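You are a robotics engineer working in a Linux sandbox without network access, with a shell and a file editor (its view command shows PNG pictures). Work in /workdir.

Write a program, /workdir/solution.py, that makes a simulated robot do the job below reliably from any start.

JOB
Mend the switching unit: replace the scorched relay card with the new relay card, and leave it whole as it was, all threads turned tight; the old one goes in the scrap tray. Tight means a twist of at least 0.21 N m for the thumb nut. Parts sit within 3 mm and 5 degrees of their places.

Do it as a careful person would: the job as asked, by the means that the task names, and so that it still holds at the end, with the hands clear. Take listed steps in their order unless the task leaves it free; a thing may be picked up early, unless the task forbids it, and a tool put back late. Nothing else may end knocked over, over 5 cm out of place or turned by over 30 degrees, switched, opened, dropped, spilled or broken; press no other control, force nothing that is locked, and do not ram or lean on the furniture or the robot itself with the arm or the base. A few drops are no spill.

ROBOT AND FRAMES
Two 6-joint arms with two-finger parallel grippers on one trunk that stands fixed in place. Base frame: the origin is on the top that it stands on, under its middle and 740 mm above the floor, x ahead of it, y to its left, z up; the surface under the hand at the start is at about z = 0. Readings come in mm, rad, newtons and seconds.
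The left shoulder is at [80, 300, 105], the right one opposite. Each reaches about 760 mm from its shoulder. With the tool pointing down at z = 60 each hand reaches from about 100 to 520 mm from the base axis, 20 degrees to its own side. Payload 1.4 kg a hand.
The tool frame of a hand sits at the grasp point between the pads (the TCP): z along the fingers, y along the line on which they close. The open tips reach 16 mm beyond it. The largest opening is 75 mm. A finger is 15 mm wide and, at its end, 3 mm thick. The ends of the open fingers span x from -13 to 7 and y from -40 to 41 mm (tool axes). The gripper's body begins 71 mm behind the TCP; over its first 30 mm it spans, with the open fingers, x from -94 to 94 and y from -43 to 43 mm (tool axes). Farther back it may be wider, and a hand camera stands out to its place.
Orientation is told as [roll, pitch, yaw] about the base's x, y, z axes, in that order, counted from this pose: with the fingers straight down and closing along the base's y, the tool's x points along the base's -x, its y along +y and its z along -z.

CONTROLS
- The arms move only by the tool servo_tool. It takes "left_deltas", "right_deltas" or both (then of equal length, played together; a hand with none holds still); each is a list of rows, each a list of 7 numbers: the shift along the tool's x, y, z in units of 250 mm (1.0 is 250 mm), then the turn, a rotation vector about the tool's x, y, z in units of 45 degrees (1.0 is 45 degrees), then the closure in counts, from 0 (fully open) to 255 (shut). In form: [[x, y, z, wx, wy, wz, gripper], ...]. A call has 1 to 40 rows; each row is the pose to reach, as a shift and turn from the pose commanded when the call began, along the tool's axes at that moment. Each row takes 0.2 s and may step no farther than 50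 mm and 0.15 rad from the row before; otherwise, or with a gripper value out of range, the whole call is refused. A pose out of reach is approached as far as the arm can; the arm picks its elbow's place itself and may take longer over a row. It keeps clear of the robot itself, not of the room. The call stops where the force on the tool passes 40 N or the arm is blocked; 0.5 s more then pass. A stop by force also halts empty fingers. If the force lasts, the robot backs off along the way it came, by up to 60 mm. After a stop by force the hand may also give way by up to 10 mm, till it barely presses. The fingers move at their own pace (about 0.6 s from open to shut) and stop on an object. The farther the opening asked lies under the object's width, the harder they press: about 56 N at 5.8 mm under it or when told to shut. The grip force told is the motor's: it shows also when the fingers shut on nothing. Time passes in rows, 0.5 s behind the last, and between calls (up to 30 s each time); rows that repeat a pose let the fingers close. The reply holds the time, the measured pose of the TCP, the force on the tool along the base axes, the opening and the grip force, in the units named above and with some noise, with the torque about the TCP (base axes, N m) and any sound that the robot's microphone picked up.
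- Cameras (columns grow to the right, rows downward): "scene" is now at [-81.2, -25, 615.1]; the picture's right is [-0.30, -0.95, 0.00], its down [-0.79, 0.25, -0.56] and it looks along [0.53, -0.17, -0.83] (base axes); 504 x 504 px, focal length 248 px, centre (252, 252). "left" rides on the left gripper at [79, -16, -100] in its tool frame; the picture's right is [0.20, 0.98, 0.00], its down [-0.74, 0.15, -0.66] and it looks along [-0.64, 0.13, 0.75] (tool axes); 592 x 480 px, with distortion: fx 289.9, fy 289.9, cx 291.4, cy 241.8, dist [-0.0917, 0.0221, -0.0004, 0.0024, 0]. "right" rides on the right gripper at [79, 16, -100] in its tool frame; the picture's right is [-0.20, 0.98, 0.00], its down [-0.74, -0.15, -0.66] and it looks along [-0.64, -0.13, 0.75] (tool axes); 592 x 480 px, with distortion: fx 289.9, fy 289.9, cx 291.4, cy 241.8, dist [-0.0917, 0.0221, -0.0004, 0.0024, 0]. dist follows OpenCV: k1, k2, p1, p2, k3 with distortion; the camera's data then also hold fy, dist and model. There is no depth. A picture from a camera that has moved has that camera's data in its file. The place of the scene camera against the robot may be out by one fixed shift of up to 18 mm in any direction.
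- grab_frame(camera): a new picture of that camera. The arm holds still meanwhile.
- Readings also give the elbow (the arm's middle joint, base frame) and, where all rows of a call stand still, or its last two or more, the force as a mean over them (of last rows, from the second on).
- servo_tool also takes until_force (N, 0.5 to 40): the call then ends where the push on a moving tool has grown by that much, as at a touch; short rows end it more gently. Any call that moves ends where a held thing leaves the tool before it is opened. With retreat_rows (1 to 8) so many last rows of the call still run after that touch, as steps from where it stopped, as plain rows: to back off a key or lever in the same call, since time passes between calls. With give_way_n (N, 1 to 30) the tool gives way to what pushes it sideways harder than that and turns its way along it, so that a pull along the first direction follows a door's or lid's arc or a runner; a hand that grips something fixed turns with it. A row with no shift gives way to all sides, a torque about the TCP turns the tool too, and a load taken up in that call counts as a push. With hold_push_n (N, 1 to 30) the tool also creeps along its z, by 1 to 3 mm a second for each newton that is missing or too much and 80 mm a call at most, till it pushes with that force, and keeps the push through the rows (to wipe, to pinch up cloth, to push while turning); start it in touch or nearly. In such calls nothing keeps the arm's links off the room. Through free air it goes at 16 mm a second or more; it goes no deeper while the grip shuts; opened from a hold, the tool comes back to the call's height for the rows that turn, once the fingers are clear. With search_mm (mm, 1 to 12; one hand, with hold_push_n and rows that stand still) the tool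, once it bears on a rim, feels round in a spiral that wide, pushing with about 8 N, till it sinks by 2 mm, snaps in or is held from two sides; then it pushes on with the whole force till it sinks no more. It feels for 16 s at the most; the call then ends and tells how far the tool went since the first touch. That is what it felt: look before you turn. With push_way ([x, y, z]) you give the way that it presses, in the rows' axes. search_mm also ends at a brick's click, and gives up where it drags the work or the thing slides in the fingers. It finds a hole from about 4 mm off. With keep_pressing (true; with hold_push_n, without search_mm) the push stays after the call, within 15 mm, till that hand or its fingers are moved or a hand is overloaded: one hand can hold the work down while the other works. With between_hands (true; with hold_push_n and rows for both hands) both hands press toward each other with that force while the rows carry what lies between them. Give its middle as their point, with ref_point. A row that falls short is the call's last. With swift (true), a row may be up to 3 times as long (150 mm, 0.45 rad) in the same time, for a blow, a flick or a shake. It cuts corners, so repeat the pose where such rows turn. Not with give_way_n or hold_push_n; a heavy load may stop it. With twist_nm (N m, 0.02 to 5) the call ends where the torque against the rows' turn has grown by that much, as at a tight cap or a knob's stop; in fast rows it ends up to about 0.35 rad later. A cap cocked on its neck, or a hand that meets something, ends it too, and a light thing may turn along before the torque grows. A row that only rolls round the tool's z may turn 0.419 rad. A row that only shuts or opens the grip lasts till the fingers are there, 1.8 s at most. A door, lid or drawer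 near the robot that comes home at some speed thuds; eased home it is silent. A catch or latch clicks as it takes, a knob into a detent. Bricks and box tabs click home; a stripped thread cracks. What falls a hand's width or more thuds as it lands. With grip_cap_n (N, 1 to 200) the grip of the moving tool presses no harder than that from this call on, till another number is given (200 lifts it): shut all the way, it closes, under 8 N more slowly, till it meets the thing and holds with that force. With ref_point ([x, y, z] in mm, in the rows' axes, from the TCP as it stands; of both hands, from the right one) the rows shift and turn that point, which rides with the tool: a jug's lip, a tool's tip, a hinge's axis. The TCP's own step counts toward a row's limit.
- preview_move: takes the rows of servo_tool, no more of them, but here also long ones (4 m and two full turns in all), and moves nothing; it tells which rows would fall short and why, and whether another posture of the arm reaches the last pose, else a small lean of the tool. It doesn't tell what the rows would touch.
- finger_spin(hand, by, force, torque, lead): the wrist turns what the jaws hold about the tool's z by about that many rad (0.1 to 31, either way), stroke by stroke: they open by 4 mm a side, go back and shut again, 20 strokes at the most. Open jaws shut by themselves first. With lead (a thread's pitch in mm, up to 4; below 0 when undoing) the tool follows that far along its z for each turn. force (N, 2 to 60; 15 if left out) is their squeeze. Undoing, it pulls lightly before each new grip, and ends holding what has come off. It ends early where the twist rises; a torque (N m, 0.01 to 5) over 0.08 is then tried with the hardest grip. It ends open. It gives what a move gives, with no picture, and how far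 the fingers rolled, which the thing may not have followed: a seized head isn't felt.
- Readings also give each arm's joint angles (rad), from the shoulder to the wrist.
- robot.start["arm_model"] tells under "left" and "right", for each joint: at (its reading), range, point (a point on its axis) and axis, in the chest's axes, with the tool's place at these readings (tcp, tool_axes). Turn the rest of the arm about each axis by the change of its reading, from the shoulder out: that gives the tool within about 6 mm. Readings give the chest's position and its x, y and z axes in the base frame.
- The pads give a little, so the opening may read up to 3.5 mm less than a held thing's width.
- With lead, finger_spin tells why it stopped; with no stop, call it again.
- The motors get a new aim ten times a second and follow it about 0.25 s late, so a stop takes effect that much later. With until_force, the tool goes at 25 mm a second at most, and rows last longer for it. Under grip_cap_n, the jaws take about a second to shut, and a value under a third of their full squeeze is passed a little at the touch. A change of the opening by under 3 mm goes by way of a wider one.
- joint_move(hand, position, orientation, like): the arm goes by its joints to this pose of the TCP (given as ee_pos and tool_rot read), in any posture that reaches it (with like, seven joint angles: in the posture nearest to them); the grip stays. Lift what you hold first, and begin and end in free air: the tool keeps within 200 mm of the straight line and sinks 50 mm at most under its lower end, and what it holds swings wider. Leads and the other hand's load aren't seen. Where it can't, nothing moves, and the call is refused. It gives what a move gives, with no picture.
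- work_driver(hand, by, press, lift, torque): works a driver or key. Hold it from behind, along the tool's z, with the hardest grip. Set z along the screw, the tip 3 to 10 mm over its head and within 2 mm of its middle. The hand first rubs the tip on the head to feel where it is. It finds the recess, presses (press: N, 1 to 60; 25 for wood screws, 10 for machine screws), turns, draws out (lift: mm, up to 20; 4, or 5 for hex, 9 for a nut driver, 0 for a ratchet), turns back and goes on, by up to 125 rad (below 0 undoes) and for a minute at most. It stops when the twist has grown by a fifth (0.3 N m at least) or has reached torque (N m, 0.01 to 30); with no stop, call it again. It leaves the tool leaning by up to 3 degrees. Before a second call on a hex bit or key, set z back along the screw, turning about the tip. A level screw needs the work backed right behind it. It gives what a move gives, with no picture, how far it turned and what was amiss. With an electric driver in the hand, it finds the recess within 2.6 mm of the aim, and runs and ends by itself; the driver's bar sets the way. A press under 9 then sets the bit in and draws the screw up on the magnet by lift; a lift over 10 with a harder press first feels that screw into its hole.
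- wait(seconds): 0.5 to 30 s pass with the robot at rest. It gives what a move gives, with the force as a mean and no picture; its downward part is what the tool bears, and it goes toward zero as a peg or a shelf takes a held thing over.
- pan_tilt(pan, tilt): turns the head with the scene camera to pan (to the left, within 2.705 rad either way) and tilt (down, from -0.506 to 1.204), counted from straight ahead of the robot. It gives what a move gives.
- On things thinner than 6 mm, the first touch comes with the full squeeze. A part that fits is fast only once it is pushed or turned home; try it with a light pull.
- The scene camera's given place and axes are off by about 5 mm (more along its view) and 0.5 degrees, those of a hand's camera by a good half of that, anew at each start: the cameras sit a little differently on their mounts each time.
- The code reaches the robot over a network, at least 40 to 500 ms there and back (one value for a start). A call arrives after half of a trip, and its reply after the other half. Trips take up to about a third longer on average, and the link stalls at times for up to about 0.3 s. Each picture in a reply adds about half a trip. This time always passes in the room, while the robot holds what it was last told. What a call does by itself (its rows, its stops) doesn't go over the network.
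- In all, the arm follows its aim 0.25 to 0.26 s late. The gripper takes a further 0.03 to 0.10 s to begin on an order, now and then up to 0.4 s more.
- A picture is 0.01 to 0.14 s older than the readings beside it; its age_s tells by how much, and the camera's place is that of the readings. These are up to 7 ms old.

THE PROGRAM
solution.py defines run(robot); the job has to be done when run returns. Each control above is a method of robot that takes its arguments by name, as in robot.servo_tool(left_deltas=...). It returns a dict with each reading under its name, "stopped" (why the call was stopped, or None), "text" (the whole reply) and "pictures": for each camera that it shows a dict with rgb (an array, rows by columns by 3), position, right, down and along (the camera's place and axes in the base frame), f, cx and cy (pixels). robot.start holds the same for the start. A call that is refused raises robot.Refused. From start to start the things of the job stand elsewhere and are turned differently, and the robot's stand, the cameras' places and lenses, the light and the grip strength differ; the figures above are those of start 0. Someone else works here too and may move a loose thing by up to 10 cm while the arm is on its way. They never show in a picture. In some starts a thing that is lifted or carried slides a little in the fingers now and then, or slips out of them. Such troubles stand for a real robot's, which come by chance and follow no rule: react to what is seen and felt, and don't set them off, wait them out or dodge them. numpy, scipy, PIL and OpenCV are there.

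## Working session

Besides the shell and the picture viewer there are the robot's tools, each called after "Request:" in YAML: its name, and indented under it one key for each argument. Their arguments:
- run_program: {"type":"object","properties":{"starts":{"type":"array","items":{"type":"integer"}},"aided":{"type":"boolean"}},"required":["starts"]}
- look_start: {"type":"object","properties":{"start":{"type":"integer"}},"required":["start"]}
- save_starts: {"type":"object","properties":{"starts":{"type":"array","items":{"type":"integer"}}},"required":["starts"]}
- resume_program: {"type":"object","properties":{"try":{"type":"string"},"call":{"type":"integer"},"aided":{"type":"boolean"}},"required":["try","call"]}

Start 0 reads:
time: 0.0
left_ee_pos: [399.7, 296.0, 109.7]
left_tool_rot: [-0.009, 0.01, -0.002]
left_wrist_force: [-0.4, -0.4, -0.2]
left_moment: [-0.04, -0.01, 0.04]
left_opening: 75.0
left_finger_force: 0.0
left_joint angles: [0.007, 0.447, 0.0, 1.337, 1.368, 1.562, 0.005]
left_elbow: [196.1, 298.9, 342.0]
right_ee_pos: [398.2, -296.7, 119.1]
right_tool_rot: [0.005, 0.033, 0.0]
right_wrist_force: [0.0, -0.1, -0.1]
right_moment: [0.02, 0.0, 0.02]
right_opening: 75.1
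right_finger_force: 0.0
right_joint angles: [0.007, 0.466, 0.0, 1.279, 1.429, 1.566, 0.007]
right_elbow: [198.8, -300.1, 342.9]
chest position: [0.0, 0.1, 104.9]
chest axes: [[1.0, 0.0, 0.0], [0.0, 1.0, 0.0], [0.0, 0.0, 1.0]]
head pan, tilt: [-0.307, 0.983]
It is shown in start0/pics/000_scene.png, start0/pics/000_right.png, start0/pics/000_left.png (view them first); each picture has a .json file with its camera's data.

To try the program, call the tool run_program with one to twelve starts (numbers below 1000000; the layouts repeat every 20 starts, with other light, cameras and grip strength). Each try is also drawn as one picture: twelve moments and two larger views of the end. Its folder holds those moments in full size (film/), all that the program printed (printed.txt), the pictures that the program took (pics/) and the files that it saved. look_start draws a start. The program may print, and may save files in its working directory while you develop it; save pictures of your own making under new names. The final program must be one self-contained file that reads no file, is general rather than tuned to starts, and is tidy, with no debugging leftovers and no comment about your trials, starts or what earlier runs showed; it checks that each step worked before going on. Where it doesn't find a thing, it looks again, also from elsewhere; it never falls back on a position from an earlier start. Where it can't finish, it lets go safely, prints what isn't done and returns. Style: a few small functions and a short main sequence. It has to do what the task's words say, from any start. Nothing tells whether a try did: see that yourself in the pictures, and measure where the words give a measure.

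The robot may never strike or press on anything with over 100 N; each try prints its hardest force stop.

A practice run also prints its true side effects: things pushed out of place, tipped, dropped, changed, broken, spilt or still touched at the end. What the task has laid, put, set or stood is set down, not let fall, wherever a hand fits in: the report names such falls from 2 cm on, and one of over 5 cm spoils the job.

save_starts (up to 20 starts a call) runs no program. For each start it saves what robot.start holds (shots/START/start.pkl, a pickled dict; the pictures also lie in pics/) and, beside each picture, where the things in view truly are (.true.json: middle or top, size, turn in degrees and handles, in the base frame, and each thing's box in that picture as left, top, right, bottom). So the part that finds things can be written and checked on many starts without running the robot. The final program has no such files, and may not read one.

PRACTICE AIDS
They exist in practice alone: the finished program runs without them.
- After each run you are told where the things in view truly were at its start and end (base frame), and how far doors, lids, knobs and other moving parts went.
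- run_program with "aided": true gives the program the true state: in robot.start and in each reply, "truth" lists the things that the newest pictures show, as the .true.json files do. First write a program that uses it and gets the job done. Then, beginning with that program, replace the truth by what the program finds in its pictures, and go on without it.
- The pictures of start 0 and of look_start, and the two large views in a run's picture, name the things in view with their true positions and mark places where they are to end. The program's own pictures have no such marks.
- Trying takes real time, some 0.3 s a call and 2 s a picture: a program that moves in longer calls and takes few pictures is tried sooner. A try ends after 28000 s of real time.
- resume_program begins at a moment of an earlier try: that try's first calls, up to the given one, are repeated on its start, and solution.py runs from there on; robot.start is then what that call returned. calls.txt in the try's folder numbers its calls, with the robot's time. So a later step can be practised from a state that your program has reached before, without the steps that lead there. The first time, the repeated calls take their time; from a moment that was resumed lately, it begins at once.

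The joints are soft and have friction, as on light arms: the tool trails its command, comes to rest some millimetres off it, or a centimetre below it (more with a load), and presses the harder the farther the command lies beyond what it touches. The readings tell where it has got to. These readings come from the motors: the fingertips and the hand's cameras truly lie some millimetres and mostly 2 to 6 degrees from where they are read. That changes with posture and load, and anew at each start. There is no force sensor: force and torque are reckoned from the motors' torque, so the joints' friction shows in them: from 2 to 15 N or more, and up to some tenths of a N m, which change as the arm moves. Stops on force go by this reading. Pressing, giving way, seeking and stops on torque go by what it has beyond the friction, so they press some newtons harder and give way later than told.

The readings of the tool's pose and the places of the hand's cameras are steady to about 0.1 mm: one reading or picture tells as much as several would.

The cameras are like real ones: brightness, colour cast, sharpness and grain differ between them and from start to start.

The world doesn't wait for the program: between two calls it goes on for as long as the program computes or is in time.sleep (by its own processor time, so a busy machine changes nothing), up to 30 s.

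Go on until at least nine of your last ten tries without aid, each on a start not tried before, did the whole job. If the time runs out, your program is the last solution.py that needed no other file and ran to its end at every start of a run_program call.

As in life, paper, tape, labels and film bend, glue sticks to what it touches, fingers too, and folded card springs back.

```bash
cd /workdir; ls -laR . | head -50; cat start0/pics/*.json; nproc; free -g
```

```text
.:
total 16
drwxr-xr-x  4 agent agent 4096 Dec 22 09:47 .
drwxr-xr-x 22 root  root  4096 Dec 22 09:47 ..
drwxr-xr-x  2 agent agent 4096 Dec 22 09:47 pics
drwxr-xr-x  3 agent agent 4096 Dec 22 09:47 start0

./pics:
total 8
drwxr-xr-x 2 agent agent 4096 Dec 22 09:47 .
drwxr-xr-x 4 agent agent 4096 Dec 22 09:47 ..

./start0:
total 12
drwxr-xr-x 3 agent agent 4096 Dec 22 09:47 .
drwxr-xr-x 4 agent agent 4096 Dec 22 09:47 ..
drwxr-xr-x 2 agent agent 4096 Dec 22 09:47 pics

./start0/pics:
total 904
drwxr-xr-x 2 agent agent   4096 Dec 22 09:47 .
drwxr-xr-x 3 agent agent   4096 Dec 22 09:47 ..
-rw-r--r-- 1 agent agent    275 Jan  1  1970 000_left.json
-rw-r--r-- 1 agent agent 297467 Jan  1  1970 000_left.png
-rw-r--r-- 1 agent agent    276 Jan  1  1970 000_right.json
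-rw-r--r-- 1 agent agent 296582 Jan  1  1970 000_right.png
-rw-r--r-- 1 agent agent    195 Jan  1  1970 000_scene.json
-rw-r--r-- 1 agent agent 305673 Jan  1  1970 000_scene.png
{"position": [322.0, 279.8, 211.8], "right": [-0.2019, 0.9793, -0.0066], "down": [0.7443, 0.1579, 0.6488], "along": [0.6365, 0.1262, -0.7608], "f": 289.9, "cx": 291.4, "cy": 241.8, "fy": 289.9, "dist": [-0.0917, 0.0221, -0.0004, 0.0024, 0], "model": "radial", "age_s": 0.119}{"position": [322.5, -280.7, 222.0], "right": [0.2033, 0.9791, -0.0004], "down": [0.7581, -0.1572, 0.6329], "along": [0.6197, -0.129, -0.7742], "f": 289.9, "cx": 291.4, "cy": 241.8, "fy": 289.9, "dist": [-0.0917, 0.0221, -0.0004, 0.0024, 0], "model": "radial", "age_s": 0.118}{"position": [-81.2, -25.0, 615.1], "right": [-0.3026, -0.9531, 0.0], "down": [-0.7927, 0.2517, -0.5552], "along": [0.5292, -0.168, -0.8317], "f": 248.3, "cx": 252.0, "cy": 252.0, "age_s": 0.109}2
               total        used        free      shared  buff/cache   available
Mem:               3           0           3           0           0           3
Swap:              0           0           0
```

View /workdir/start0/pics/000_scene.png

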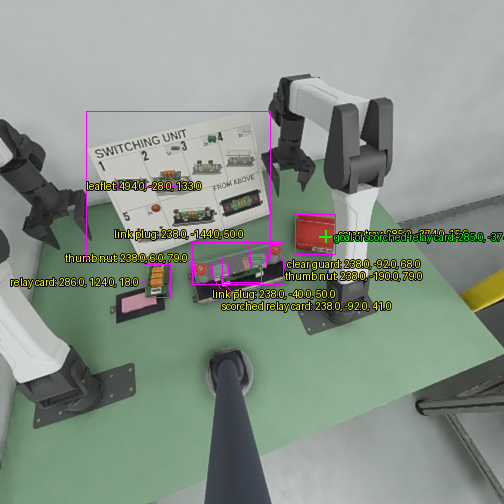

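View /workdir/start0/pics/000_right.png

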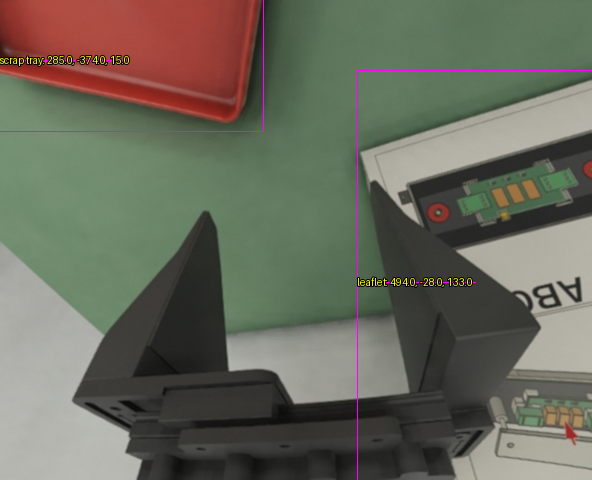

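View /workdir/start0/pics/000_left.png

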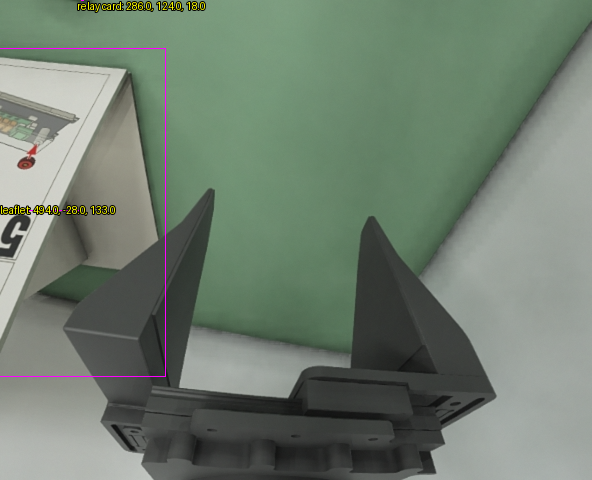

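Request:
save_starts:
  starts: [0,1,2,3,4,5,6,7,8,9,10,11,12,13,14,15,16,17,18,19]

```text
shots/0: start.pkl, pics/000_scene.true.json, pics/000_right.true.json, pics/000_left.true.json
shots/1: start.pkl, pics/000_scene.true.json, pics/000_right.true.json, pics/000_left.true.json
shots/2: start.pkl, pics/000_scene.true.json, pics/000_right.true.json, pics/000_left.true.json
shots/3: start.pkl, pics/000_scene.true.json, pics/000_right.true.json, pics/000_left.true.json
shots/4: start.pkl, pics/000_scene.true.json, pics/000_right.true.json, pics/000_left.true.json
shots/5: start.pkl, pics/000_scene.true.json, pics/000_right.true.json, pics/000_left.true.json
shots/6: start.pkl, pics/000_scene.true.json, pics/000_right.true.json, pics/000_left.true.json
shots/7: start.pkl, pics/000_scene.true.json, pics/000_right.true.json, pics/000_left.true.json
shots/8: start.pkl, pics/000_scene.true.json, pics/000_right.true.json, pics/000_left.true.json
shots/9: start.pkl, pics/000_scene.true.json, pics/000_right.true.json, pics/000_left.true.json
shots/10: start.pkl, pics/000_scene.true.json, pics/000_right.true.json, pics/000_left.true.json
shots/11: start.pkl, pics/000_scene.true.json, pics/000_right.true.json, pics/000_left.true.json
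shots/12: start.pkl, pics/000_scene.true.json, pics/000_right.true.json, pics/000_left.true.json
shots/13: start.pkl, pics/000_scene.true.json, pics/000_right.true.json, pics/000_left.true.json
shots/14: start.pkl, pics/000_scene.true.json, pics/000_right.true.json, pics/000_left.true.json
shots/15: start.pkl, pics/000_scene.true.json, pics/000_right.true.json, pics/000_left.true.json
shots/16: start.pkl, pics/000_scene.true.json, pics/000_right.true.json, pics/000_left.true.json
shots/17: start.pkl, pics/000_scene.true.json, pics/000_right.true.json, pics/000_left.true.json
shots/18: start.pkl, pics/000_scene.true.json, pics/000_right.true.json, pics/000_left.true.json
shots/19: start.pkl, pics/000_scene.true.json, pics/000_right.true.json, pics/000_left.true.json
```

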